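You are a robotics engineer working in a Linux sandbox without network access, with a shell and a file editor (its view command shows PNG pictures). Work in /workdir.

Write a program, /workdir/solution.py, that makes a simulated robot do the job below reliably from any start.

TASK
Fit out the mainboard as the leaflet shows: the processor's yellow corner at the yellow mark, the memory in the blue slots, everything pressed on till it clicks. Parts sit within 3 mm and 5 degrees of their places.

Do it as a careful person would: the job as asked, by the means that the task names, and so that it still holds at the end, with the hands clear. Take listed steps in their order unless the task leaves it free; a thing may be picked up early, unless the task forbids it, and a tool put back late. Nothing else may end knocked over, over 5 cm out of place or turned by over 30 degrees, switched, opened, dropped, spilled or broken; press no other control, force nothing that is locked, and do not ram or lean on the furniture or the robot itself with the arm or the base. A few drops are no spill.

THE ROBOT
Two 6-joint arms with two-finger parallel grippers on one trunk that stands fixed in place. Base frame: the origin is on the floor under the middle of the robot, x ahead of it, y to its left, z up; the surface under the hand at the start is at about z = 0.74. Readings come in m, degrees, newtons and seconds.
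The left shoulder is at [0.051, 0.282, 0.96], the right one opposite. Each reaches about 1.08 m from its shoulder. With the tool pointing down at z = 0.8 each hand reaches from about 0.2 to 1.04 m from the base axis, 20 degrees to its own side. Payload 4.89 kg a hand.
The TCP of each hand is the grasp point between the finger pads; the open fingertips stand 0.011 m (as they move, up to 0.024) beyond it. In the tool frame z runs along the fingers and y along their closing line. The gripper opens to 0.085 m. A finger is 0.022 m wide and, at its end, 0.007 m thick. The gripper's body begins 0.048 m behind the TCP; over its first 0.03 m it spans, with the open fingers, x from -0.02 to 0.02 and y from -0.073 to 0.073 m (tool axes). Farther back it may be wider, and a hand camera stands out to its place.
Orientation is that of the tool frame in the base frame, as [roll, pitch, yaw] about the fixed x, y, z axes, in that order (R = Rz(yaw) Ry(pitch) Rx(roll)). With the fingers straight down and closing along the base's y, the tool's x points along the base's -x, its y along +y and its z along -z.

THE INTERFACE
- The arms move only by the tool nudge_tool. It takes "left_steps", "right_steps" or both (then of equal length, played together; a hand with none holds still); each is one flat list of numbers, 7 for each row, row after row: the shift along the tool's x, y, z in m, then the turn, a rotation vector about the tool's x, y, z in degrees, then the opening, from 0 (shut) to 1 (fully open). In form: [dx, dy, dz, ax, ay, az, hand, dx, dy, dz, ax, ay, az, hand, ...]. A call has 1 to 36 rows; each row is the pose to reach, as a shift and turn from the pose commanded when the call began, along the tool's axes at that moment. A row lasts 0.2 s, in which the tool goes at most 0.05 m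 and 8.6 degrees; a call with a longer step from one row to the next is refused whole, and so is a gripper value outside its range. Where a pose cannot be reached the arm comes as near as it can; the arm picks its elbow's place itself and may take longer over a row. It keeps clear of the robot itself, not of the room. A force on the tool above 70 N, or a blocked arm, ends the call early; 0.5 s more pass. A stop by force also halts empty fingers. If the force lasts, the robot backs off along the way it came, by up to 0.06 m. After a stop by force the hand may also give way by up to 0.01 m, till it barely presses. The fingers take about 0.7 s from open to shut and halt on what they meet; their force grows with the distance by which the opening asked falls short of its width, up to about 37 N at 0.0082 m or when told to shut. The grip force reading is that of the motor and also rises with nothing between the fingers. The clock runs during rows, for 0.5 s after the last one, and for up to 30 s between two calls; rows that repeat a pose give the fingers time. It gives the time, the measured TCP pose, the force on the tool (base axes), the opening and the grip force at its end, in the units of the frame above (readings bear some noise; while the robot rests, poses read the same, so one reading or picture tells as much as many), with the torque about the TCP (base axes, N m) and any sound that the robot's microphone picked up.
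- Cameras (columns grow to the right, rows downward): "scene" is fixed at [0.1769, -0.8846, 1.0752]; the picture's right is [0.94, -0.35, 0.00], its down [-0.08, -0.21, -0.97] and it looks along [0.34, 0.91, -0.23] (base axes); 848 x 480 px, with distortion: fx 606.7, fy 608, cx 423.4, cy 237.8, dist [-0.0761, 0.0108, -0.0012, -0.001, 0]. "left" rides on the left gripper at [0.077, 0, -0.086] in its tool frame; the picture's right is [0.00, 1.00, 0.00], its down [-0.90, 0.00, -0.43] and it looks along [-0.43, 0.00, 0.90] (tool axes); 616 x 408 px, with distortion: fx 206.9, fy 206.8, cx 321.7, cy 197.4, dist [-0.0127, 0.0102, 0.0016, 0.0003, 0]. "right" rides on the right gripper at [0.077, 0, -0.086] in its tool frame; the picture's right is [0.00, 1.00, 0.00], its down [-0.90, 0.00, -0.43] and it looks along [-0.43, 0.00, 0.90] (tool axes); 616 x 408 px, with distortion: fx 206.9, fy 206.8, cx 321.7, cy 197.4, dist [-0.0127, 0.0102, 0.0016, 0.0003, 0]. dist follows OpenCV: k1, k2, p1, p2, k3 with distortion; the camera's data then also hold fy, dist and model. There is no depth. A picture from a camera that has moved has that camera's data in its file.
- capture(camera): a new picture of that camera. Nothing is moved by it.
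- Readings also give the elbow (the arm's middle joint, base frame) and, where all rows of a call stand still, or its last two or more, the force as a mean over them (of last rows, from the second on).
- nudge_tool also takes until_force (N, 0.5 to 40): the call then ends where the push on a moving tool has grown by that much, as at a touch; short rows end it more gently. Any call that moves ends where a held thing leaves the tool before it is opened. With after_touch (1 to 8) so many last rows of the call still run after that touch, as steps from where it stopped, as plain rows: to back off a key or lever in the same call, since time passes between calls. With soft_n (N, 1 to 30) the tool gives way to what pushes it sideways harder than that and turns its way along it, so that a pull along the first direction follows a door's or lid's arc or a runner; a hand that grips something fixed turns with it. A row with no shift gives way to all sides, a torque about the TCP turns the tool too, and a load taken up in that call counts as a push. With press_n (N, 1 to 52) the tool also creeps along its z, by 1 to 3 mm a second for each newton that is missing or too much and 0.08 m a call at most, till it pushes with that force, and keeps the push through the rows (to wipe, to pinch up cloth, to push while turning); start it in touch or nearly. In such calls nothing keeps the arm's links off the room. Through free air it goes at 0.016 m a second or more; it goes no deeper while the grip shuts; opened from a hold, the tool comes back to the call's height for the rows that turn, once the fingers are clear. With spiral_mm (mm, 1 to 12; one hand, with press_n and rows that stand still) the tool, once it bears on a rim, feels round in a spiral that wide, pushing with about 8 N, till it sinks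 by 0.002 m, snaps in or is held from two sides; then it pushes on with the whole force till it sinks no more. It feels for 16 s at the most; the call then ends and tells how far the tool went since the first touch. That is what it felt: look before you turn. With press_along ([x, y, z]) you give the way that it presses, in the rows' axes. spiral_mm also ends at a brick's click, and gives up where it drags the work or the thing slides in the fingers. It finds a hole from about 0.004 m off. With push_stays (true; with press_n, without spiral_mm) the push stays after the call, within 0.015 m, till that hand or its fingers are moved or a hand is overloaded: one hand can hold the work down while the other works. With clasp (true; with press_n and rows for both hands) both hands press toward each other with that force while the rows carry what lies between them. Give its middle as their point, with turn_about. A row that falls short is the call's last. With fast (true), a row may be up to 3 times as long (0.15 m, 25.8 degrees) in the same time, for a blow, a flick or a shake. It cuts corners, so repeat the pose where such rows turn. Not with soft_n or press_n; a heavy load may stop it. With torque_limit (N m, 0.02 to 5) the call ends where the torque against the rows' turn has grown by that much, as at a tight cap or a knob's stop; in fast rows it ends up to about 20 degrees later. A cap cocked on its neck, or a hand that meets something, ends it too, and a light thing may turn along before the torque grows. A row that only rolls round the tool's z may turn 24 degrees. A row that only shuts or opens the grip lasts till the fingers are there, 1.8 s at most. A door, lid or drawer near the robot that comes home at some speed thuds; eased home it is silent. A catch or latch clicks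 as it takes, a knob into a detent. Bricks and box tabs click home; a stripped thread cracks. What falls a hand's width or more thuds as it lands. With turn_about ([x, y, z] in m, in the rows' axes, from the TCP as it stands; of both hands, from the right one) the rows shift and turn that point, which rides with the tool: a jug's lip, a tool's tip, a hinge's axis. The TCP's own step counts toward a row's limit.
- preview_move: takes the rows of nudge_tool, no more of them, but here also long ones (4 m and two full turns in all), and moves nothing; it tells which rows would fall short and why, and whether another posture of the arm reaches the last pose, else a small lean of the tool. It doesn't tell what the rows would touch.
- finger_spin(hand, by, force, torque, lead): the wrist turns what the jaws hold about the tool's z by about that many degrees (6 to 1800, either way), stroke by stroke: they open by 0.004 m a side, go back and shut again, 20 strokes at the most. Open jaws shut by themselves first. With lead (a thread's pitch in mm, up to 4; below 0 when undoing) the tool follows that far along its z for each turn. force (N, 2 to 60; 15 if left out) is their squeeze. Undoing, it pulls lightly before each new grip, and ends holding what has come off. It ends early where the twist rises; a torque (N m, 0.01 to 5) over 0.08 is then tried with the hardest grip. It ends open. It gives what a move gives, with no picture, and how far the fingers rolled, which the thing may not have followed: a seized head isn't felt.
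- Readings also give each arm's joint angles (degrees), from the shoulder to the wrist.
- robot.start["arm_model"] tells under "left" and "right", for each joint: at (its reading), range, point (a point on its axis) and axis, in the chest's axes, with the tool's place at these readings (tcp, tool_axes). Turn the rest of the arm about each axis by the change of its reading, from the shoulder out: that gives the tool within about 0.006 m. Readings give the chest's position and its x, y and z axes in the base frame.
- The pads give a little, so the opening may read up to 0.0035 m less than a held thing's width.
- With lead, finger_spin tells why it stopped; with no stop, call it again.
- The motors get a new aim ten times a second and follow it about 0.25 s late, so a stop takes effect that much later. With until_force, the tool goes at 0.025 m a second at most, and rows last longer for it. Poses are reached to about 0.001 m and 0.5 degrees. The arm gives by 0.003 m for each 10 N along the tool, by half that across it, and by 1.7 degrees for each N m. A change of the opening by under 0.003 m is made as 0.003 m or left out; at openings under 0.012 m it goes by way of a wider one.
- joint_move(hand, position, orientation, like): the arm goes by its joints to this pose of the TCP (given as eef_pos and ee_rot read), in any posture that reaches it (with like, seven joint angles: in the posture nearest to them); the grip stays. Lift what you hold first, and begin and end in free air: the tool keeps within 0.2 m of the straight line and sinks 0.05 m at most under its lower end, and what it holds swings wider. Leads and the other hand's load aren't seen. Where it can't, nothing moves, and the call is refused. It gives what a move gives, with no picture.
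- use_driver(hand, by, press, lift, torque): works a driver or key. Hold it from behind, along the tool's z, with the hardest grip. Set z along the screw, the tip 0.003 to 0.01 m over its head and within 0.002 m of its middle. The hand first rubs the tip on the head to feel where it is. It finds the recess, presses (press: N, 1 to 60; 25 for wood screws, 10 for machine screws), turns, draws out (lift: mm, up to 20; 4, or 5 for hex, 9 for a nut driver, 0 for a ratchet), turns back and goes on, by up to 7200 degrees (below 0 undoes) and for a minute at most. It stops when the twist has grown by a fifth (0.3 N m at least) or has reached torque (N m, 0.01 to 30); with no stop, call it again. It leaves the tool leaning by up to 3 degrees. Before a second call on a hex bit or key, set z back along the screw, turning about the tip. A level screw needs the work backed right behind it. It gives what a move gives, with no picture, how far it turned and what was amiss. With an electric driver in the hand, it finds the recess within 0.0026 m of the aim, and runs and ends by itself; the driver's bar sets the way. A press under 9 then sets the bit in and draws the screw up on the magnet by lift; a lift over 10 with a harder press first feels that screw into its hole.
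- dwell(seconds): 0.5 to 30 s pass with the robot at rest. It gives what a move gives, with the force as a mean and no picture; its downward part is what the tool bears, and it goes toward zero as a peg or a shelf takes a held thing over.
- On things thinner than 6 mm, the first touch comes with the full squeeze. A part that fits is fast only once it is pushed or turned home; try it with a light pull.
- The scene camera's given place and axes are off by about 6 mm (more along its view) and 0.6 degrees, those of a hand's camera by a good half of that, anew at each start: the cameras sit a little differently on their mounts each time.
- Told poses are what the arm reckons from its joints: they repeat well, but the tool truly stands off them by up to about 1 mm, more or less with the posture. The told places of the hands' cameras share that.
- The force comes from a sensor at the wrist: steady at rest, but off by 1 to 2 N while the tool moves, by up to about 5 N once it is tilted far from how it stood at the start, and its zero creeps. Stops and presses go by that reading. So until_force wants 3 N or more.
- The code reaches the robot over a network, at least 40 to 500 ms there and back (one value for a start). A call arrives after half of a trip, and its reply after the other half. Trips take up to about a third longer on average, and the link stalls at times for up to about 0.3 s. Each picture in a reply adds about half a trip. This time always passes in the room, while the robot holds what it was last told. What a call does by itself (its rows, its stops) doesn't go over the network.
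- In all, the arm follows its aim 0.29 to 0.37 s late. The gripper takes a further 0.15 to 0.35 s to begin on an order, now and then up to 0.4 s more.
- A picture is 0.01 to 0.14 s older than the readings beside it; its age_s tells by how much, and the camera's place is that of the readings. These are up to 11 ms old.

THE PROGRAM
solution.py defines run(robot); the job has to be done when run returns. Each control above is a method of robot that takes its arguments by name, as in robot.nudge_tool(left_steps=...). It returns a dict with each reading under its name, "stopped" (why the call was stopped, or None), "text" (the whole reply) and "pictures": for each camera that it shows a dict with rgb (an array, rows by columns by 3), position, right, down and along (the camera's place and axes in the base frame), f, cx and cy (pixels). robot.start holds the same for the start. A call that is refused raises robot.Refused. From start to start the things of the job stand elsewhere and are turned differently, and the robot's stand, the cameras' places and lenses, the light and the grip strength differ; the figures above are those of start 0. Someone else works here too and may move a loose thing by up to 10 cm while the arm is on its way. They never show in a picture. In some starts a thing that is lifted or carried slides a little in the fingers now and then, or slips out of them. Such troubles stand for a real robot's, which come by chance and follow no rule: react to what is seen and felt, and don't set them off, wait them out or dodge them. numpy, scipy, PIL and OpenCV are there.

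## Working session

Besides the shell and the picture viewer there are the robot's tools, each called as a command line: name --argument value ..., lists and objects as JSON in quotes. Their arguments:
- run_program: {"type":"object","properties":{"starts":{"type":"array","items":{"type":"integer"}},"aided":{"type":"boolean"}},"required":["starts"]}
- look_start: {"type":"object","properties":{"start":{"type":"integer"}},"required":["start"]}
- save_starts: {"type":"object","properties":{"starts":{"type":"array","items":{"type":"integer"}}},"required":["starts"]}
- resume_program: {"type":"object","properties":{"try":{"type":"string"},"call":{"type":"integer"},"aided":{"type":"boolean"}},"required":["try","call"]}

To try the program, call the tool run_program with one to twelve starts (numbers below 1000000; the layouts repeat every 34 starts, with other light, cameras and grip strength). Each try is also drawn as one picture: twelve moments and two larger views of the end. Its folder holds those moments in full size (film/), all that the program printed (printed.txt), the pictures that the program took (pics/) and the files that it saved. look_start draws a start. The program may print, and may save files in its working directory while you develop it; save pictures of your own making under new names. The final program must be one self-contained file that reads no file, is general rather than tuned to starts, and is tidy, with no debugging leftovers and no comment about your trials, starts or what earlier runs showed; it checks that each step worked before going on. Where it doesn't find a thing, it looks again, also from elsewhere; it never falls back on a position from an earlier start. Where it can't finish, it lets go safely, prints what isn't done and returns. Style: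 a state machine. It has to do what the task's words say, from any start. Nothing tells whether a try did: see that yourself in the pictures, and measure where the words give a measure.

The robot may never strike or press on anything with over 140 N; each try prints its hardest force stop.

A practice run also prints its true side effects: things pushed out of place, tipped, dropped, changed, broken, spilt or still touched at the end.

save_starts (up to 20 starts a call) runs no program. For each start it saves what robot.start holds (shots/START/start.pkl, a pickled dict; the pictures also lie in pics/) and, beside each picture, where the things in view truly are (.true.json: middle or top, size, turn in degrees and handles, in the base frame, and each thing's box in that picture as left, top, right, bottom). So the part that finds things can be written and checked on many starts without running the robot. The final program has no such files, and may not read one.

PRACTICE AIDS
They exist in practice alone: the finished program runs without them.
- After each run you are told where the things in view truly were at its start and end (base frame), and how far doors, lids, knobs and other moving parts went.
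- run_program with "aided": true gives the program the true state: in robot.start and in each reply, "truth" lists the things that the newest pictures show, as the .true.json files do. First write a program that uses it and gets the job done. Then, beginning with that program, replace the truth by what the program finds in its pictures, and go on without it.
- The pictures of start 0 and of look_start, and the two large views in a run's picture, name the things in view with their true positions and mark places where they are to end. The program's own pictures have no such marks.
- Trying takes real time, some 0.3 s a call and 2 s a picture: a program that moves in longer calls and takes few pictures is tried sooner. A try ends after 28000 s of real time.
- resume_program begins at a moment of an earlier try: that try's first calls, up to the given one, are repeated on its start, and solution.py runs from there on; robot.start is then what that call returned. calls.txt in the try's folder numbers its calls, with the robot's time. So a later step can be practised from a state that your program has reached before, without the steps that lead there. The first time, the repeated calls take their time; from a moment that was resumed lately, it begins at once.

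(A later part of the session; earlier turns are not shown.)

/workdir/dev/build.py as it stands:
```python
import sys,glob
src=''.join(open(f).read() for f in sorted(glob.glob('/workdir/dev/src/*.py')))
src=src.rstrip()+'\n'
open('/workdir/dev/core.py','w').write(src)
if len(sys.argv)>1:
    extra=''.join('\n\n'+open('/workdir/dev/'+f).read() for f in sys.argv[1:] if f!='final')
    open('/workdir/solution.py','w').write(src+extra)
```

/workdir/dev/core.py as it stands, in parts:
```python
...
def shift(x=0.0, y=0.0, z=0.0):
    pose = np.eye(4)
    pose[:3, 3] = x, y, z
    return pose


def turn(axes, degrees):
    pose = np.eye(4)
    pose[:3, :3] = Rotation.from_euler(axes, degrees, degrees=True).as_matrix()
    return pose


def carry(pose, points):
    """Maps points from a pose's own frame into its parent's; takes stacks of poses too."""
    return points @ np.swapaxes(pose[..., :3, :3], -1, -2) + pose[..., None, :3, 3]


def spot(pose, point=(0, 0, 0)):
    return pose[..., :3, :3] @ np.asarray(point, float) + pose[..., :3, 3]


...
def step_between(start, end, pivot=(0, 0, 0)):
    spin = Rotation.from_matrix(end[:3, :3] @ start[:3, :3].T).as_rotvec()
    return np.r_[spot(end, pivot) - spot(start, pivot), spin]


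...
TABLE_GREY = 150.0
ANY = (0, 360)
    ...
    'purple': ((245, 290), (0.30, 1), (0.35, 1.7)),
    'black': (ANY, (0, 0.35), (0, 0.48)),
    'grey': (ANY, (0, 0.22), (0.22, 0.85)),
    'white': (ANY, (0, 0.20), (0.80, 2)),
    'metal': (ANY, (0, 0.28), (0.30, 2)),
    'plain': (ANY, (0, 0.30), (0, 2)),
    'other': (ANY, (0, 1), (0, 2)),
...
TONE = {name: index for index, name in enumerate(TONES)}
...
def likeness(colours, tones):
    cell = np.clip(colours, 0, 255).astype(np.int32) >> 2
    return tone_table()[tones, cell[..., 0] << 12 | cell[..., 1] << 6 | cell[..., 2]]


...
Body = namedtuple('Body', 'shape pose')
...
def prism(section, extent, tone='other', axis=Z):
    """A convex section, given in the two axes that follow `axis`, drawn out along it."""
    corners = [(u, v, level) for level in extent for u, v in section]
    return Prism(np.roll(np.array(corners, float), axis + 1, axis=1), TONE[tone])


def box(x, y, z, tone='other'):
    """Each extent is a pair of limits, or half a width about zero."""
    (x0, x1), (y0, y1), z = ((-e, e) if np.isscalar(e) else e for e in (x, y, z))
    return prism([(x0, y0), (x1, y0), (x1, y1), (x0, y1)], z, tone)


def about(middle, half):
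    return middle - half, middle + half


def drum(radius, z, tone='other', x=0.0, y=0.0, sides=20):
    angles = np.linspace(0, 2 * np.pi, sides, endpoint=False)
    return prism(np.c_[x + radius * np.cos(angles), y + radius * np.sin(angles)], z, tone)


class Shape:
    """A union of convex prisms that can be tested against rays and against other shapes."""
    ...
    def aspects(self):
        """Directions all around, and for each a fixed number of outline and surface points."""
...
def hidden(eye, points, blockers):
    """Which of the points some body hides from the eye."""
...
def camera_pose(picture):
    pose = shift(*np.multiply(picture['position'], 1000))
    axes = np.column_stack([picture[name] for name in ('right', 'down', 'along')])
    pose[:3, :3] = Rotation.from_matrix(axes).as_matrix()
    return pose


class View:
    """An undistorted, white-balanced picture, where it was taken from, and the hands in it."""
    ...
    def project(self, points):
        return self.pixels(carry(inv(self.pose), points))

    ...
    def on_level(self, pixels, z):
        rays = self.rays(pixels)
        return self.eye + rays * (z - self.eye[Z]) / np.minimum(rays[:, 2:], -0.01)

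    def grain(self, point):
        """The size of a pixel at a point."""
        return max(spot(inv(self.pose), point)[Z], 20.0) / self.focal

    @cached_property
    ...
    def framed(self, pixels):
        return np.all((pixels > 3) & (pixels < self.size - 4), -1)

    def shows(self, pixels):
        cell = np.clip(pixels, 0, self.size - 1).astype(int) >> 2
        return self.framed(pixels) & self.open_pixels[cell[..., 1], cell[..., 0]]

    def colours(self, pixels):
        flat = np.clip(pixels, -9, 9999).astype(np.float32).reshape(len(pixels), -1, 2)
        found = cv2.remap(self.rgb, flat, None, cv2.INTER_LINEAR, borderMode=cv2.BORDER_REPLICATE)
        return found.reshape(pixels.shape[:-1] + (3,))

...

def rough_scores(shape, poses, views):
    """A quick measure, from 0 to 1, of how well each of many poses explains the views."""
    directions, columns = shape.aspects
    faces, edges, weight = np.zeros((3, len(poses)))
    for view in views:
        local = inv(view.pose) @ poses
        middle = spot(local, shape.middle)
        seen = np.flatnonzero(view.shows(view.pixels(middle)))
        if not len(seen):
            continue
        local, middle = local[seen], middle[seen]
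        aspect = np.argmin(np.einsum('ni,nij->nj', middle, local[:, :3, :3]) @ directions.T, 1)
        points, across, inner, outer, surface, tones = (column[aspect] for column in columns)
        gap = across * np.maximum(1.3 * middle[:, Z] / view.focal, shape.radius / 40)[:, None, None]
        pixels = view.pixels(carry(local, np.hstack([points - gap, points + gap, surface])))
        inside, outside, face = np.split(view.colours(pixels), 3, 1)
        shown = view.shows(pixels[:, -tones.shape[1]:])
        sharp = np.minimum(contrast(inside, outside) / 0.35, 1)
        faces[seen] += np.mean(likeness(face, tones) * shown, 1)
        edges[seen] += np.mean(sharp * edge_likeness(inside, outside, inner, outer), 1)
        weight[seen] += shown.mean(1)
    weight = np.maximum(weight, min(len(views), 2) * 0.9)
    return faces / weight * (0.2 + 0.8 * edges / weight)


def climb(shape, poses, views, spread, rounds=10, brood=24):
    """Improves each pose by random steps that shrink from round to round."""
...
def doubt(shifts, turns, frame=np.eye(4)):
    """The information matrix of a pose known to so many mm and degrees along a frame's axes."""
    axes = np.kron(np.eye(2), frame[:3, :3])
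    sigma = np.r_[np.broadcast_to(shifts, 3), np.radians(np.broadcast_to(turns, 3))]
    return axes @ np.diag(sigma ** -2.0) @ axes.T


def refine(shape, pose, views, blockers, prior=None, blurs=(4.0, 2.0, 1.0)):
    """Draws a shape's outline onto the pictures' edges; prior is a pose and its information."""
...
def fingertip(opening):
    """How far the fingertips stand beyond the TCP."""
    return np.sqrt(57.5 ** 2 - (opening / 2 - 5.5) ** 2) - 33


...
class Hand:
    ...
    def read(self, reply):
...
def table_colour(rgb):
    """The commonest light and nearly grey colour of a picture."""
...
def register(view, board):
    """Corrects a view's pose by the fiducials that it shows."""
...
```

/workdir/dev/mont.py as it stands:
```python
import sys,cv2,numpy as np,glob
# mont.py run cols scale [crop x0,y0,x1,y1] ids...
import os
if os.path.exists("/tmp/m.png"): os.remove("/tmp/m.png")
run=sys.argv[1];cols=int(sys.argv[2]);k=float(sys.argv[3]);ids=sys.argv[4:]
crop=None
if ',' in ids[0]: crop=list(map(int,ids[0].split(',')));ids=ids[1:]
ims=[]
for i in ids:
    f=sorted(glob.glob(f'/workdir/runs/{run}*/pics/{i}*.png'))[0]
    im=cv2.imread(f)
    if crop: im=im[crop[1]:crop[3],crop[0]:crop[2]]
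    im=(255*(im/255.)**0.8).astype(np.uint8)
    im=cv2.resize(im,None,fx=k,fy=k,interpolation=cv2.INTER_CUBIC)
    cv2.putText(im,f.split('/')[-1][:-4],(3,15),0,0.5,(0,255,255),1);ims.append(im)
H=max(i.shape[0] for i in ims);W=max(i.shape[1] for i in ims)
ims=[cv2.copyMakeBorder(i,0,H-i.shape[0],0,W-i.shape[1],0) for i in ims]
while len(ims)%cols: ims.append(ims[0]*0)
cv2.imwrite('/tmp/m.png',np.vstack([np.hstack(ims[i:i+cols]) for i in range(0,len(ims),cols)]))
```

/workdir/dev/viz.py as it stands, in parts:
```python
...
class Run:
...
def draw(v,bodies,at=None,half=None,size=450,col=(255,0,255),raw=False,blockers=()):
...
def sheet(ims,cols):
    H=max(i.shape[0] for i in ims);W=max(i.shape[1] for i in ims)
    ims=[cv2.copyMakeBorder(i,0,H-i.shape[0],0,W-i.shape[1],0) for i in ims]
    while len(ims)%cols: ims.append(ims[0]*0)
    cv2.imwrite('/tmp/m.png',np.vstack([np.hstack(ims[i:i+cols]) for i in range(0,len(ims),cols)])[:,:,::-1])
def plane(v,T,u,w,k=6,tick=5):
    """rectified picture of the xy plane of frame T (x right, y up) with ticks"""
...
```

View /tmp/m.png

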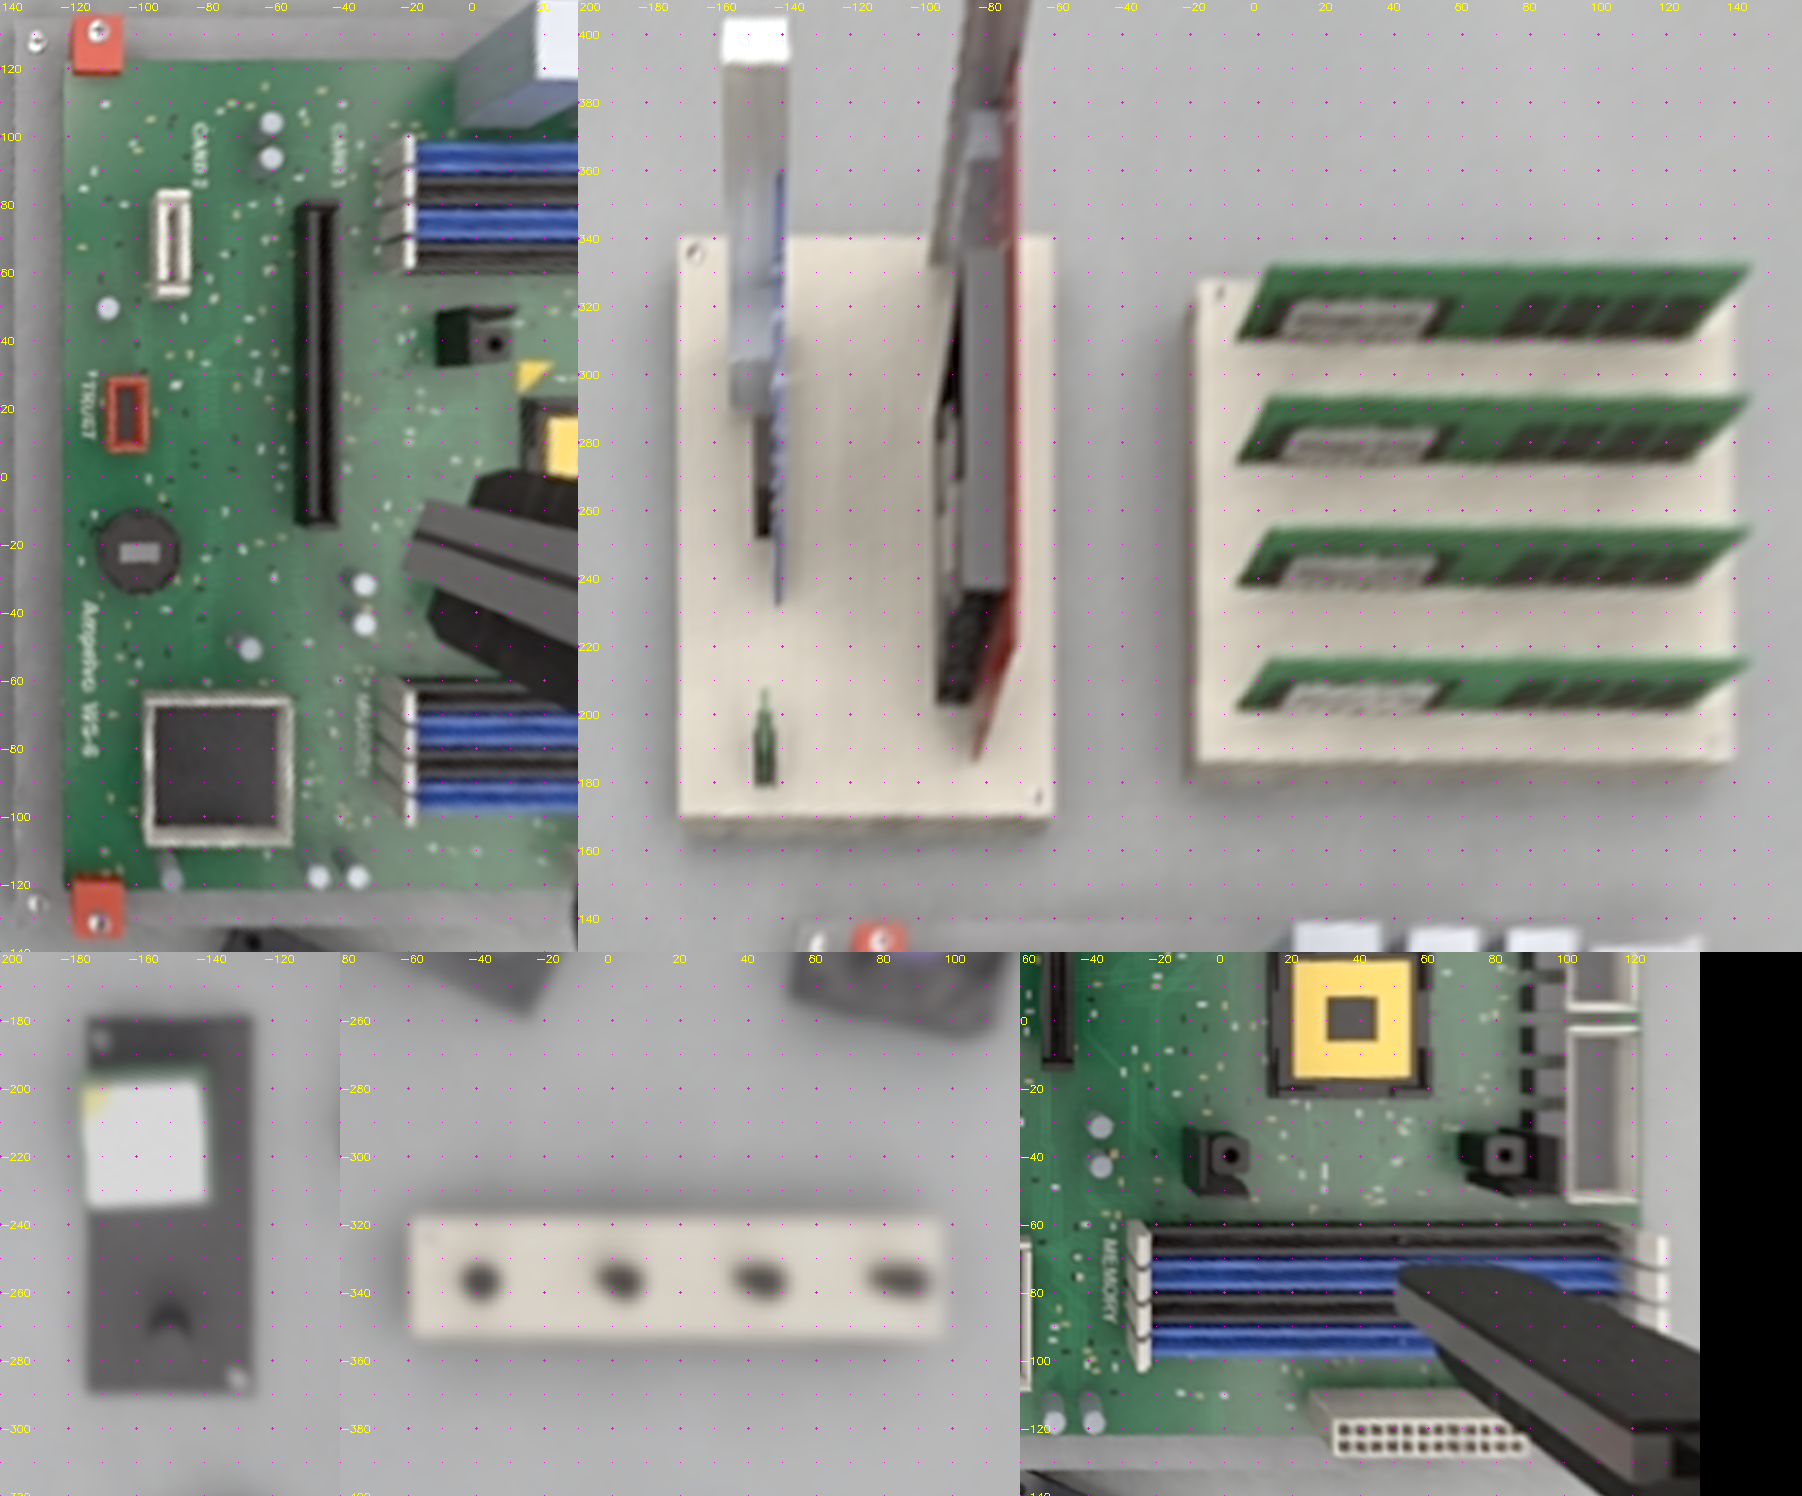

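```bash
cd /workdir/dev; ./py <<'EOF'
import pickle
ims=[]
for s,c in [(0,'scene'),(0,'right'),(0,'left'),(22,'scene')]:
    im=cv2.imread(f'../shots/{s}/pics/000_{c}.png')[:,:,::-1].copy();ims.append(im)
sheet(ims,2)
EOF
```

```text
(no output)
```

View /tmp/m.png

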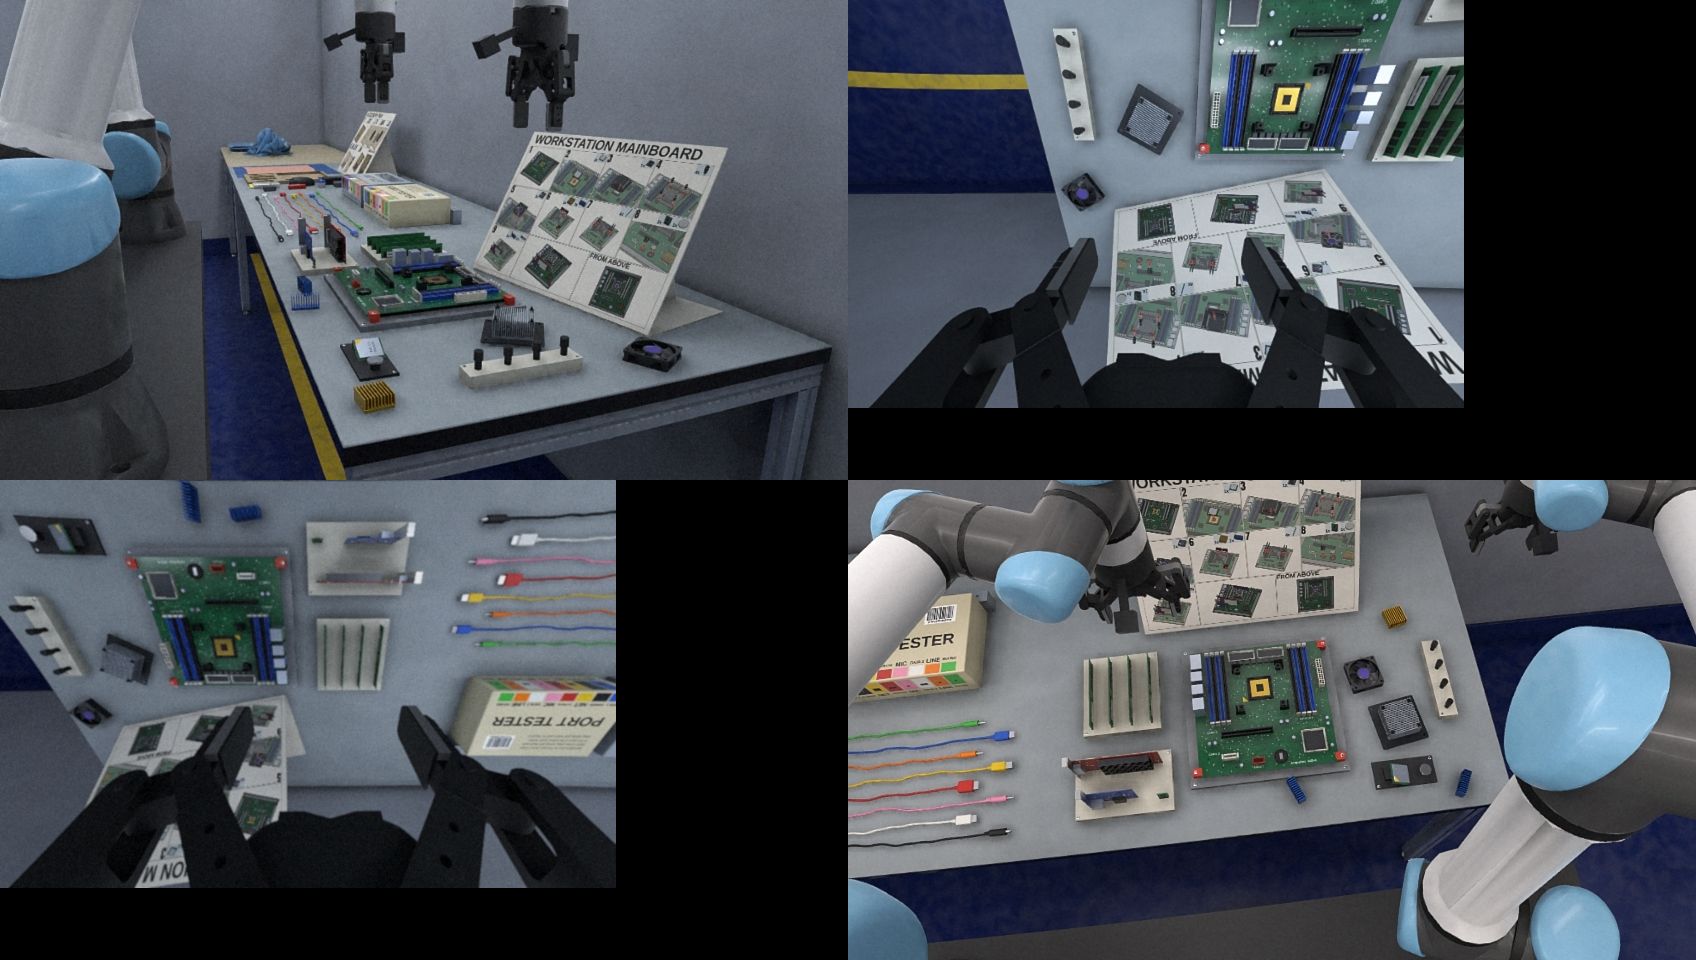

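```bash
cd /workdir/dev; ./py <<'EOF'
def V(s,c):
    p=pic(f'../shots/{s}/pics/000_{c}.png');return View(p,camera_pose(p),TABLE_GREY/table_colour(p['rgb']),[]),p
def und(p,u):
    K=np.array([[p['f'],0,p['cx']],[0,p['fy'],p['cy']],[0,0,1]]);return cv2.undistortPoints(np.array(u,float)[:,None],K,np.array(p['dist']))[:,0]*p['f']+[p['cx'],p['cy']]
s,ps=V(0,'scene');r,pr=V(0,'right')
us=und(ps,[(475,268),(652,334),(533,131),(727,148)]);ur=und(pr,[(481,169),(267,211)])
def T(x): return shift(x[0],x[1],741)@turn('z',x[2])@turn('y',x[3])
def C(x): return carry(T(x),np.array([(0,x[4],0),(0,-x[4],0),(0,x[4],x[5]),(0,-x[4],x[5])]))
f=lambda x:np.r_[(s.project(C(x)+x[6:9])-us).ravel(),(r.project(C(x)[:2])-ur).ravel(),x[6:9]/8]
o=least_squares(f,[700,0,10,26,210,297,0,0,0]);print(o.x,o.fun);x=o.x
print(carry(inv(shift(*x[6:9])@shift(x[0],x[1],741)@turn('z',x[2])),s.on_level(und(ps,[(722,311)]),741+x[8])))
P=np.array([[0,0,-1,0],[-1,0,0,0],[0,1,0,0],[0,0,0,1.]])
sheet([plane(s,shift(*x[6:9])@T(x)@P,(-220,220),(-10,310),2,20),plane(r,T(x)@P,(-220,220),(-10,310),2,20)],2)
EOF
```

```text
[718.43 -28.    11.96  28.37 216.39 302.82  13.64   8.29  -1.58] [-0.69 -1.02  0.14  0.71 -0.65  1.09  0.59 -0.74 -0.81  0.72  1.16 -0.83  1.7   1.04 -0.2 ]
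[[ 181.74 -215.95    0.  ]]
```

View /tmp/m.png

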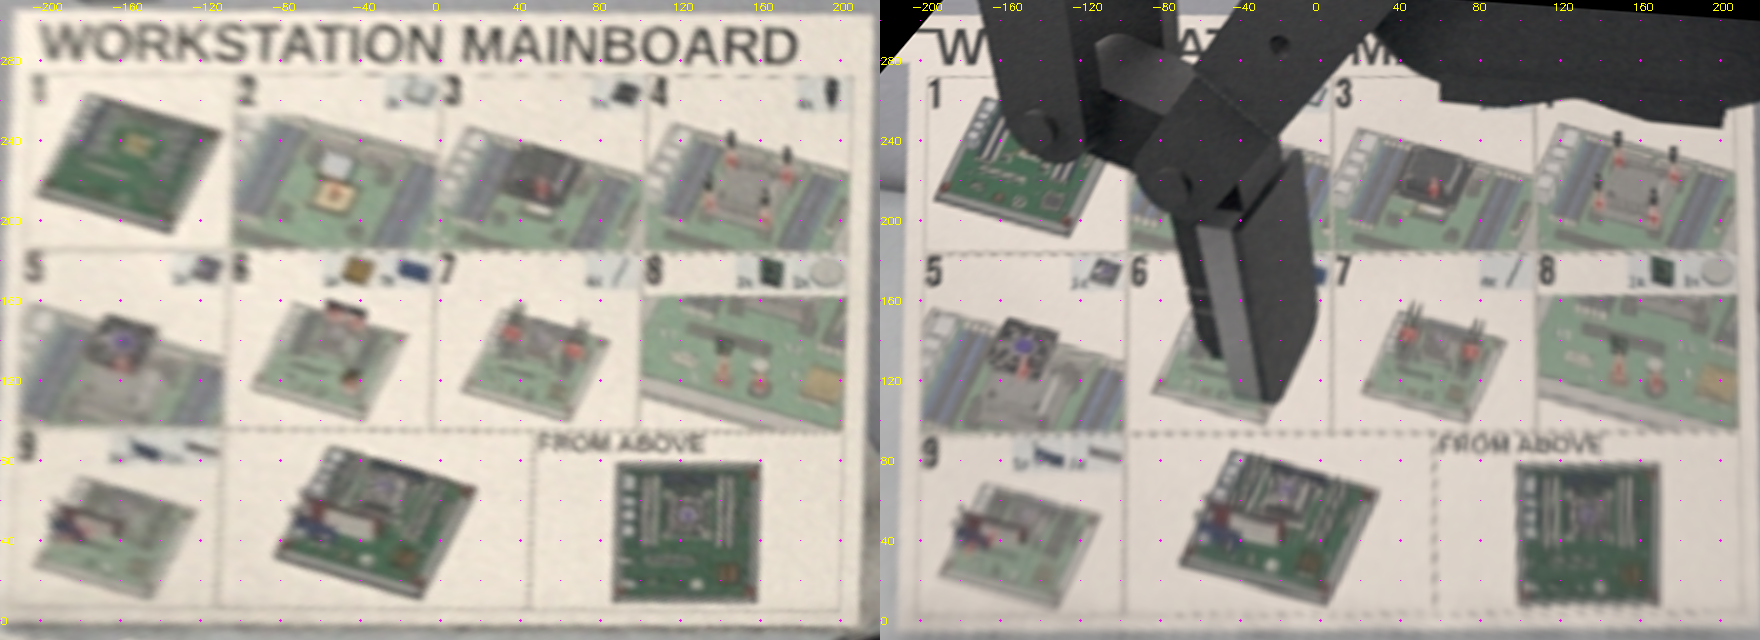

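```bash
cd /workdir; ls runs/009_start3; grep -n -B6 -A2 "left the tool" runs/009_start3/calls.txt | cut -c1-260; for s in 2 7 8; do grep -A9 "===== security" runs/008_start$s/printed.txt | cut -c1-220; done; python3 dev/mont.py 007 4 3 245,150,395,280 327 332 337 344
```

```text
calls.txt
film
film.png
log.pkl
pics
printed.txt
solution.py
===== security module
  IN 366.2 shut security module [ 1.   0.4 27.8] yaw 360 tilt 2 w 0.0044 23.4 at [-145.  187.  757.]
  IN 368.1 lift security module [ 0.1  0.2 34.9] yaw 360 tilt 3 w 0.0016 20.5 at [-145.  186.  770.]
  IN 369.9 high security module [ 0.4  0.5 34.2] yaw 360 tilt 2 w 0.0016 20.4 at [-145.  186.  866.]
 left t 372.1 p [0.5086 0.0268 0.8997] err [-0.4 -1.6 -0.3] [ 0.  -0.2  0.2] f [-0.4 -0.8 -0.1] m [ 0.1  -0.04  0.01] w 0.0016 19.6 None []
  IN 372.1 carry security module [ 0.2  0.3 34.7] yaw 360 tilt 2 w 0.0016 19.6 at [-104.   17.  865.]
  IN 373.7 over security module [ 0.4  0.7 34.5] yaw 360 tilt 2 w 0.0016 19.9 at [-103.   19.  788.]
 left t 376.3 p [0.5091 0.028  0.8123] err [ 0.1 -0.4 13.3] [-0.1 -0.  -0. ] f [ 0.2 -1.3  0.8] m [0.03 0.05 0.  ] w 0.0016 20.8 stopped in row 9 (left hand): the force on the tool changed by as much as was asked; the co
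  IN 376.3 touch security module [ 0.1 -0.2 34.3] yaw 360 tilt 1 w 0.0016 20.8 at [-104.   18.  778.]
 left t 379.5 p [0.5096 0.0277 0.8103] err [ 0.6 -0.7 32.3] [-0.1 -0.2  0. ] f [-0.7 -5.  -0.3] m [-0.02 -0.04  0.02] w 0.0016 19.9 stopped in row 12 (left hand): the force on the tool changed by as much as was asked; th
===== security module
  IN 381.4 shut security module [-0.4 -0.1 27.9] yaw 0 tilt 1 w 0.0044 31.3 at [-145.  187.  757.]
  IN 383.3 lift security module [ 0.1 -0.5 33.3] yaw 0 tilt 2 w 0.0016 28.4 at [-145.  187.  771.]
  IN 385.2 high security module [-0.9 -0.3 34. ] yaw 0 tilt 2 w 0.0016 28.1 at [-145.  186.  866.]
  IN 387.5 carry security module [-0.6 -0.2 34. ] yaw 0 tilt 1 w 0.0016 27.9 at [-104.   17.  866.]
  IN 389.2 over security module [-0.7 -0.1 33.7] yaw 0 tilt 2 w 0.0016 27.9 at [-104.   17.  789.]
 left t 392.2 p [0.4591 0.0786 0.8111] err [ 0.1  0.2 12.1] [ 0.   0.2 -0.1] f [ 0.3 -0.6  0.9] m [0.19 0.03 0.03] w 0.0016 28.3 stopped in row 11 (left hand): the force on the tool changed by as much as was asked; the c
  IN 392.2 touch security module [-0.6  0.  33.1] yaw 0 tilt 1 w 0.0016 28.3 at [-104.   18.  778.]
 left t 395.1 p [0.4592 0.0784 0.8096] err [ 0.2 -0.  31.6] [ 0.3 -0.3 -0. ] f [-0.4 -1.3  2.1] m [0.16 0.05 0.02] w 0.0016 28.2 stopped in row 11 (left hand): the force on the tool changed by as much as was asked; the c
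  IN 395.1 press security module [-0.6 -0.3 33.6] yaw 0 tilt 0 w 0.0016 28.2 at [-104.   18.  776.]
===== security module
  IN 424.2 shut security module [-0.7  0.1 27.1] yaw 360 tilt 1 w 0.0045 29.3 at [-145.  187.  757.]
  IN 426.3 lift security module [-1.5  0.5 32.1] yaw 360 tilt 3 w 0.0045 29.8 at [-145.  186.  772.]
  IN 428.4 high security module [-1.4  0.4 31.6] yaw 360 tilt 3 w 0.0045 29.6 at [-145.  186.  868.]
  IN 431.0 carry security module [-0.5  1.  31.8] yaw 360 tilt 3 w 0.0045 29.3 at [-103.   18.  868.]
  IN 433.0 over security module [-0.9  0.6 31.3] yaw 360 tilt 3 w 0.0045 30.0 at [-103.   18.  791.]
 left t 436.5 p [0.4589 0.0288 0.809 ] err [-0.1  0.4 10. ] [ 0.  -0.1  0.1] f [-0.5 -0.1  1.1] m [-0.02 -0.1   0.  ] w 0.0045 29.4 stopped in row 13 (left hand): the force on the tool changed by as much as was asked; th
  IN 436.5 touch security module [-0.8  0.  32. ] yaw 360 tilt 0 w 0.0045 29.4 at [-104.   18.  777.]
 left t 440.5 p [0.4591 0.028  0.8007] err [ 0.1 -0.4 22.7] [-0.   0.1 -0. ] f [-2.2  0.   0.3] m [-0.08 -0.06  0.01] w 0.0045 29.7 stopped in row 15 (left hand): the force on the tool changed by as much as was asked; th
  IN 440.5 press security module [ 0.  -0.1 24.7] yaw 360 tilt 1 w 0.0045 29.7 at [-104.   18.  776.]
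```

View /tmp/m.png

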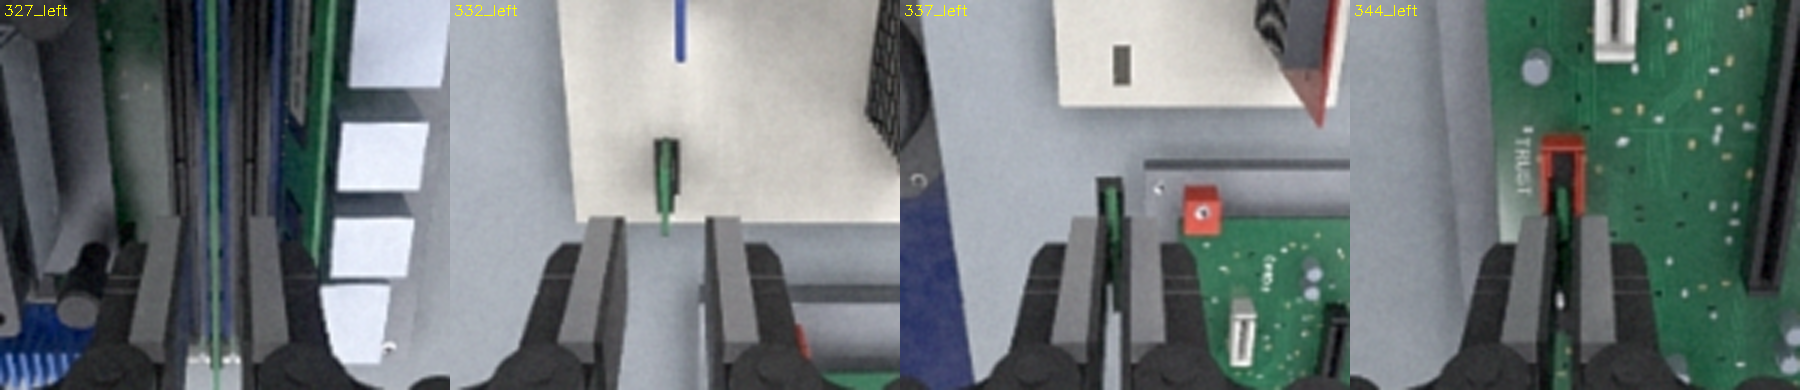

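```bash
cd /workdir/dev
cat > src/b1_models.py <<'EOF'
# ----------------------------------------------------------------------------------- models

CORNERS = list(product((1, -1), (1, -1)))
BOARD_HEIGHT = 19.6
SOCKET_X = 35

# The board's frame lies in the middle of its top face, with the ports toward +y.
BOARD = Shape(
    box(122, 122, (-1.6, 0), 'green'), box(137, 137, (-BOARD_HEIGHT, -9.6), 'metal'),
    box(about(SOCKET_X, 21.5), 21.5, (0, 2.9), 'black'),
    box(about(SOCKET_X, 16.5), 16.5, (0, 3), 'gold'),
    *[box(about(112 * i, 7), about(125 * j, 8), (-9.6, 3), 'red') for i, j in CORNERS],
    *[box(about(SOCKET_X + 39.5 * i, 7.5), about(39.5 * j, 7.5), (0, 13), 'black')
      for i, j in CORNERS],
    *[box(about(42, 68), about(y, 4), (0, 7), 'blue') for y in (-91, -72, 72, 91)],
    *[box(about(42, 68), about(y, 4), (0, 7), 'black') for y in (-81.5, -62.5, 62.5, 81.5)],
    *[box(about(42 + 70 * i, 2), about(77 * j, 18), (0, 13), 'white') for i, j in CORNERS],
    box(about(-50, 4.5), about(32, 46.5), (0, 11), 'black'),
    box(about(-92, 4.5), about(66, 14.5), (0, 11), 'white'),
    box(about(-104, 5.5), about(18, 10.5), (0, 7), 'red'),
    box(about(-78, 20.7), about(-84, 20.7), (0, 6), 'plain'),
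    box(about(104, 9.7), 52, (0, 6), 'plain'), box((86, 93), 40, (0, 8), 'black'),
    box((18, 70), (-118, -108), (0, 13), 'plain'),
    box((-7, 15), (102, 122), (0, 31.6), 'plain'), box((22, 74), (102, 122), (0, 27.6), 'plain'),
    box((81, 111), (102, 122), (0, 15.6), 'plain'),
    drum(12.5, (0, 3.5), 'black', -100, -22, sides=8),
    *[drum(3.5, (0, 8), 'metal', x, y, sides=4) for x, y in [
        (-110, 47), (-69, -48), (-37, -30), (-37, -41), (-64, 89), (-64, 99), (-92, -113),
        (-51, -112), (-40, -112)]])


def leaflet_patch(corners, depths, tone):
    flat = prism(corners, depths, tone, axis=X)
    return flat._replace(corners=carry(turn('y', 29), flat.corners))


LEAFLET = Shape(
    leaflet_patch([(-216, 0), (216, 0), (216, 303), (-216, 303)], (0, 6), 'light'),
    leaflet_patch([(198, 213), (173, 264), (105, 245), (130, 193)], (-0.2, 0), 'dark'),
    leaflet_patch([(74, 31), (45, 86), (-26, 66), (1, 10)], (-0.2, 0), 'dark'),
    leaflet_patch([(-93, 9), (-93, 79), (-166, 79), (-166, 9)], (-0.2, 0), 'dark'),
    box((2, 180), 216, (0, 3), 'light'))

# A grip pinches its frame's origin along the frame's y, with the fingertips `depth` beyond it.
Grip = namedtuple('Grip', 'frame width depth fits', defaults=[True])
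CROSSWISE = turn('z', 90)
FLATWISE = turn('x', 90)


@dataclass(eq=False)
class Kind:
    """A sort of part; its frame lies at its foot and, once it is seated, parallel to the board's."""

    name: str
    shape: Shape
    seats: list              # where the parts of this kind go, in the board's frame
    grips: list              # those that `fit` may hold the part while it goes in
    rim: float               # height over the seat at which it meets the seat's rim
    catch: float             # height at which it rests, or is let go, once it has entered
    symmetry: int = 1        # how many turns about z leave it the same
    lookalikes: int = 1      # how many turns leave it the same but for marks and fins
    marks: tuple = ()        # points and their tones
    finned: bool = False     # whether fins run along its x
    stands: bool = True      # whether it stands upright on the bare table
    clicks: bool = True
    slack: float = 8.0       # how much wider the fingers open to let it go
    push_at: tuple = ((0, 0),)

    @cached_property
    def turns(self):
        return [turn('z', 360 * k / self.symmetry) for k in range(self.symmetry)]


PROCESSOR = Kind(
    'processor',
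    Shape(box(18.75, 18.75, (0, 1.2), 'green'), box(16, 16, (1.2, 4.4), 'metal'),
          prism([(-15.6, 15.6), (-15.6, 6), (-6, 15.6)], (4.4, 4.45), 'gold')),
    seats=[(SOCKET_X, 0, 3)],
    grips=[Grip(shift(z=0.6) @ way, 37.5, 3.2) for way in (shift(), CROSSWISE)]
    + [Grip(shift(z=4) @ way, 32, 2.3) for way in (shift(), CROSSWISE)],
    rim=4, catch=3.5, lookalikes=4, marks=(((-12.8, 12.8, 4.5), 'gold'),), clicks=False)

PROCESSOR_SINK = Kind(
    'processor heat sink',
    Shape(drum(16, (0, 3), 'red', sides=8), box(44, 44, (3, 6), 'grey'),
          box(29, 29, (6, 31.8), 'metal'), box(29, 29, (31.8, 32), 'plain'),
          *[drum(2.4, (2.9, 6.1), 'dark', 37.5 * i, 37.5 * j, sides=8) for i, j in CORNERS],
          *[box(about(25 * i, 3.2), about(25 * j, 3.2), (32, 33), 'black') for i, j in CORNERS]),
    seats=[(SOCKET_X, 0, 7.4)],
    grips=[Grip(shift(z=22) @ way, 58, 10) for way in (shift(), CROSSWISE)],
    rim=6, catch=0, symmetry=2, lookalikes=4, finned=True, clicks=False, slack=14)

PIN = Kind(
    'push pin',
    Shape(drum(2.2, (0.5, 12.5), 'light', sides=10), drum(4.2, (12.5, 25), 'black', sides=14),
          drum(6, (25, 36), 'black')),
    seats=[(SOCKET_X + 37.5 * i, 37.5 * j, 0.9) for i, j in CORNERS],
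    grips=[Grip(shift(z=30.5), 12, 7.5), Grip(shift(z=16), 8.4, 3.5, False)],
    rim=13, catch=9, symmetry=24, stands=False)

FAN = Kind(
    'cooler fan',
    Shape(prism([(30, 27.5), (27.5, 30), (-27.5, 30), (-30, 27.5), (-30, -27.5), (-27.5, -30),
                 (27.5, -30), (30, -27.5)], (0, 15), 'dark'),
          drum(10.3, (15, 15.05), 'purple'),
          *[drum(2.2, (-0.05, 15.05), 'black', 25 * i, 25 * j, sides=10) for i, j in CORNERS]),
    seats=[(SOCKET_X, 0, 39.4)],
    grips=[Grip(shift(z=7.5) @ way, 60, 5.5) for way in (shift(), CROSSWISE)],
    rim=5, catch=3, lookalikes=4, marks=(((-30, -17, 7.5), 'light'),), slack=14)

SQUARE_SINK = Kind(
    'square heat sink', Shape(box(17.5, 17.9, (0, 18), 'gold')),
    seats=[(-78, -84, 2.5)],
    grips=[Grip(shift(z=12), 36, 6), Grip(shift(z=12) @ CROSSWISE, 35, 6)],
    rim=4, catch=1.5, symmetry=2, lookalikes=4, finned=True)

NARROW_SINK = Kind(
    'narrow heat sink', Shape(box(7, 22, (0, 24), 'blue')),
    seats=[(104, -27, 2.5), (104, 27, 2.5)],
    grips=[Grip(shift(z=17) @ CROSSWISE, 14, 6), Grip(shift(z=14), 44, 5, False)],
    rim=4, catch=1.5, symmetry=2, slack=6)

MEMORY = Kind(
    'memory stick',
    Shape(box(66.7, 0.65, (3.5, 31.25), 'green'), box(66.7, 0.65, (0, 3.5), 'gold'),
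          *[box(about(side * (13.7 + 14.2 * k), 5.6), 1.8, (9.5, 22.5), 'black')
            for side in (-1, 1) for k in range(4)],
          box((-56, -15), (-1.9, -1.8), (10.5, 21.5), 'light')),
    seats=[(42, y, 2.5) for y in (-72, -91, 72, 91)],
    grips=[Grip(shift(z=26), 3.6, 6)]
    + [Grip(shift(x, 0, 15.6) @ FLATWISE, 31.25, 3, False) for x in (-30, 30)],
    rim=11, catch=2, lookalikes=2, marks=(((-52, -2, 19.5), 'light'), ((-20, -2, 19.5), 'light')),
    stands=False, slack=3.2, push_at=((0, 0), (-45, 0), (45, 0)))

MODULE = Kind(
    'security module',
    Shape(box(0.8, 9, (9, 28), 'green'), box(3, 7.75, (0, 9), 'black'),
          box(2.3, 5, (13, 22), 'black')),
    seats=[(-104, 18, 2.3)],
    grips=[Grip(shift(z=22), 18, 8), Grip(shift(z=25) @ CROSSWISE, 1.6, 2.5),
           Grip(shift(z=4.5), 15.5, 2.5, False)],
    rim=5, catch=2, stands=False, slack=6)

COIN = Kind(
    'coin cell', Shape(drum(10, (0, 3.2), 'metal')),
    seats=[(-100, -22, 3.5)], grips=[Grip(shift(z=1.6), 20, 2.6)],
    rim=4, catch=3, symmetry=24, slack=6)

NETWORK_CARD = Kind(
    'network card',
    Shape(box(0.8, (-28.5, 50), (8, 55), 'blue'), box(0.8, 10.5, (0, 8), 'gold'),
          box((-6.8, -0.8), 9.5, (8, 27), 'black'), box((-14.5, -0.8), (28, 50), (8.5, 24), 'metal'),
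          box((-15.5, 1), (50, 51), (8, 80), 'metal'), box((-15.5, 1), (50, 59), (79, 80), 'metal')),
    seats=[(-92, 66, 3.2)],
    grips=[Grip(shift(0, 6, 46) @ CROSSWISE, 1.6, 9),
           Grip(shift(0, 28, 31.5) @ CROSSWISE @ FLATWISE, 47, 4, False),
           Grip(shift(0, -22, 31.5) @ CROSSWISE @ FLATWISE, 47, 4, False)],
    rim=8.5, catch=3, stands=False, slack=11)

VIDEO_CARD = Kind(
    'video card',
    Shape(box(0.8, (-62.5, 84), (8, 63), 'red'), box(0.8, 42.5, (0, 8), 'gold'),
          box((-12, -0.8), 43, (11, 57.5), 'black'), box((-10, -0.8), (71, 84), (20, 55), 'metal'),
          box((-15.5, 1), (84, 85), (8, 80), 'metal'), box((-15.5, 1), (84, 93), (79, 80), 'metal')),
    seats=[(-50, 32, 3.2)],
    grips=[Grip(shift(-5.6, 4, 50) @ CROSSWISE, 12.8, 11)]
    + [Grip(shift(0, y, 31.5) @ CROSSWISE @ FLATWISE, 63, 4, False) for y in (-28, 34)],
    rim=8.5, catch=3, stands=False, slack=10, push_at=((0, 0), (0, -35), (0, 35)))

# The leaflet's order.
KINDS = [PROCESSOR, PROCESSOR_SINK, PIN, FAN, SQUARE_SINK, NARROW_SINK, MEMORY, MODULE, COIN,
         NETWORK_CARD, VIDEO_CARD]


@dataclass(eq=False)
class Rack:
    """A holder on the table, and the places in it at which it offers parts."""

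    shape: Shape
    stock: list

    @cached_property
    def stocked(self):
        parts = [part._replace(corners=part.corners + place)
                 for kind, place in self.stock for part in kind.shape.prisms]
        return Shape(*self.shape.prisms, *parts)


RACKS = [
    Rack(Shape(box(25, 55, (0, 3), 'dark'), box(12, about(24, 12), (3, 14), 'dark'),
               drum(6, (3, 14), 'dark', 0, -36, sides=10)),
         [(PROCESSOR, (0, 24, 14)), (COIN, (0, -36, 14))]),
    Rack(Shape(box(78, 18, (0, 16.5), 'white')), [(PIN, (x, 0, 4)) for x in (60, 20, -20, -60)]),
    Rack(Shape(box(78, 70, (0, 12), 'white')), [(MEMORY, (0, y, 4)) for y in (-56, -20, 16, 52)]),
    Rack(Shape(box(55, 85, (0, 12), 'white')),
         [(MODULE, (-30, -69, 3)), (NETWORK_CARD, (-25, 4, 4)), (VIDEO_CARD, (33, -8, 4))]),
]

EOF
python3 - <<'EOF'
import re
f='/workdir/dev/src/a_geometry.py';s=open(f).read()
s=s.replace("""    'black': (ANY, (0, 0.35), (0, 0.48)),
""","""    'black': (ANY, (0, 0.35), (0, 0.48)),
    'dark': (ANY, (0, 0.55), (0, 0.65)),
""").replace("""    'white': (ANY, (0, 0.20), (0.80, 2)),
""","""    'white': (ANY, (0, 0.20), (0.80, 2)),
    'light': (ANY, (0, 0.28), (0.62, 2)),
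""")
open(f,'w').write(s)
EOF
cat > src/c2_search.py <<'EOF'
def attitudes(symmetry=1, fallen=False):
    """Ways in which a thing may be turned: upright, or else on any face and leaning too."""
    leans = [shift()]
    if fallen:
        spins = np.arange(0, 360 / symmetry, 90)
        leans += [turn('x', angle) @ turn('z', spin) for angle in (45, 90, 135) for spin in spins]
        leans.append(turn('x', 180))
    return [turn('z', yaw) @ lean for lean in leans
            for yaw in np.arange(0, 360 / (symmetry if abs(lean[Z, Z]) > 0.99 else 1), 15)]


def promising(shape, points, views):
    """Which points have one of a shape's main tones, and edges around them, in most views."""
    share = np.bincount(shape.aspects[1][-1].ravel()) / shape.aspects[1][-1].size
    votes, seen = np.zeros((2, len(points)))
    for view in views:
        pixels = view.project(points)
        shown = np.flatnonzero(view.shows(pixels))
        if len(shown):
            column, row = pixels[shown].round().astype(int).T
            fitting = np.max([likeness(view.rgb[row, column], tone)
                              for tone in np.flatnonzero(share > 0.15)], 0)
            near_edge = view.edge_distance[row, column] < 0.7 * shape.radius / view.grain(points[shown])
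            votes[shown] += (fitting > 0.4) & near_edge
            seen[shown] += 1
    return votes > 0.6 * seen


def distinct(shape, poses, scores, count):
    """The best of many poses, leaving out near copies and crowds in one place."""
    order = np.argsort(-scores)[:4000]
    poses, chosen = poses[order], []
    middles, crowd = spot(poses, shape.middle), np.zeros(len(order))
    while len(chosen) < count and crowd.min() < 1:
        best = np.argmax(crowd < 1)
        chosen.append(poses[best])
        near = norm(middles - middles[best], axis=1) < 0.6 * shape.radius
        alike = np.sum(poses[:, :3, :3] * poses[best, :3, :3], (1, 2)) > 2.7
        crowd += near * np.where(alike, 1, 2.5 / count)
    return np.array(chosen)


def search(shape, views, blockers, centre, reach, ways, levels, upright=False):
    """Fits of a shape that rests on one of some levels within reach of a centre, best first."""
    spacing = max(3.5, shape.radius / 7)
    across = [np.arange(-(r // spacing), r // spacing + 1) * spacing for r in np.broadcast_to(reach, 2)]
    grid = np.stack(np.meshgrid(*across), -1).reshape(-1, 2) + centre[:2]

    @lru_cache(None)
    def middles(height):
        points = np.c_[grid, np.full(len(grid), height)]
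        return points[promising(shape, points, views)]

    poses = []
    for way, level in product(ways, levels):
        points = middles(round(level - carry(way, shape.corners - shape.middle)[:, Z].min()))
        poses.append(np.tile(way, (len(points), 1, 1)))
        poses[-1][:, :3, 3] = points - spot(way, shape.middle)
    poses = np.concatenate(poses)
    if not len(poses):
        return []
    for stride, keep in ((8, 20000), (3, 3000)):
        if len(poses) > keep:
            poses = poses[np.argsort(-rough_scores(shape, poses, views, stride))[:keep]]
    poses = distinct(shape, poses, rough_scores(shape, poses, views), 25)
    spread = [spacing / 2] * 2 + ([0, 0, 0] if upright else [3, 0.2, 0.2]) + [0.12]
    poses = distinct(shape, *climb(shape, poses, views, np.array(spread)), 8)
    information = doubt((10, 10, 1), (0.3, 0.3, 10)) if upright else doubt(8, 15)
    fits = [refine(shape, pose, views, blockers, (pose, information)) for pose in poses]
    return sorted(fits, key=lambda fit: -fit.quality)


def right_way_round(kind, pose, views, blockers):
    """Of the turns that give a part the same outline, the one that its marks and fins show."""
    def evidence(turned):
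        total = 0.0
        for view, (point, tone) in product(views, kind.marks):
            mark = carry(turned, np.array([point], float))
            pixel = view.project(mark)
            if view.framed(pixel)[0] and not hidden(
                    view.eye, mark, [Body(kind.shape, turned), *blockers, *view.hands])[0]:
                total += likeness(view.colours(pixel), TONE[tone])[0] - 0.3
        if kind.finned:
            *half, top = kind.shape.corners.max(0)
            span = np.linspace(-0.5, 0.5, 24) * min(half)
            face = carry(turned, np.array([(x, y, top) for x in span for y in span]))
            for view in views:
                grey = view.colours(view.project(face)).mean(1).reshape(24, 24)
                total += np.abs(np.diff(grey, 2, 1)).mean() - np.abs(np.diff(grey, 2, 0)).mean()
        return total

    turns = range(max(kind.lookalikes // kind.symmetry, 1))
    return max((pose @ turn('z', 360 * k / kind.lookalikes) for k in turns), key=evidence)


EOF
python3 - <<'EOF'
f='/workdir/dev/src/c_vision.py';s=open(f).read()
s=s.replace('''    def grain(self, point):
        """The size of a pixel at a point."""
        return max(spot(inv(self.pose), point)[Z], 20.0) / self.focal
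''','''    def grain(self, points):
        """The size of a pixel at some points."""
        return np.maximum((points - self.eye) @ self.pose[:3, Z], 20.0) / self.focal

    @cached_property
    def edge_distance(self):
        edges = cv2.Canny(np.clip(self.rgb, 0, 255).astype(np.uint8), 30, 60)
        return cv2.distanceTransform(255 - edges, cv2.DIST_L2, 3)
''')
s=s.replace('''def rough_scores(shape, poses, views):
    """A quick measure, from 0 to 1, of how well each of many poses explains the views."""
    directions, columns = shape.aspects
''','''def rough_scores(shape, poses, views, stride=1):
    """A quick measure, from 0 to 1, of how well each of many poses explains the views."""
    if len(poses) > 1000 * stride:
        return np.concatenate([rough_scores(shape, half, views, stride)
                               for half in np.array_split(poses, 2)])
    directions, columns = shape.aspects
    columns = [column[:, ::stride] for column in columns]
''')
open(f,'w').write(s)
import os;os.rename(f,'/workdir/dev/src/c1_vision.py')
EOF
./py <<'EOF'
import time
r=Run('009')
ims=[]
for k,ids,z,w,R in [(PROCESSOR,(74,75),-3,37.5,shift()),(PROCESSOR_SINK,(113,114),12,58,shift()),(PIN,(150,151),24,12,shift()),(FAN,(190,191),3,60,shift()),(COIN,(226,227),-1.5,20,shift()),(MEMORY,(304,305),23.5,1.3,shift()),(NETWORK_CARD,(351,352),41,2,turn('z',90)),(VIDEO_CARD,(385,386),46,14,turn('z',90)@shift(5.6))]:
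    vs=[register(r[i],r[i].l['board']) for i in ids];H=vs[0].hands[0].pose
    P=H@shift(z=-fingertip(w)-z)@R;t=time.time();f=refine(k.shape,P,vs,[],(P,doubt(4,5)))
    print(k.name,step_between(inv(H)@P,inv(H)@f.pose,k.shape.middle)*[1,1,1,57,57,57],round(f.quality,2),round(f.spread,2),round(time.time()-t,2))
    ims+=[draw(v,[Body(k.shape,f.pose)],spot(f.pose,k.shape.middle),k.shape.radius*1.05,400) for v in vs]
sheet(ims,4)
EOF
```

```text
processor [-0.49  0.27  0.57 -1.03  0.07 -0.07] 0.22 0.19 0.12
processor heat sink [-1.56 -0.41 -0.91 -0.02 -0.33  0.19] 0.38 0.09 0.05
push pin [-0.38  0.04 -0.2  -1.01 -2.49 -1.64] 0.46 0.26 0.02
cooler fan [-0.43  0.17 -0.15  0.05  0.14  0.62] 0.32 0.11 0.03
coin cell [ 1.99 -0.05 -1.9   0.44  3.91  0.6 ] 0.81 1.94 0.01
memory stick [-0.3  -1.17  1.18 -0.6  -0.77 -1.07] 0.29 0.2 0.04
network card [-0.38  0.15  0.69  0.16 -0.66 -1.93] 0.38 0.14 0.03
video card [-0.19  0.03  1.08  0.11 -0.08 -0.17] 0.3 0.11 0.03
```

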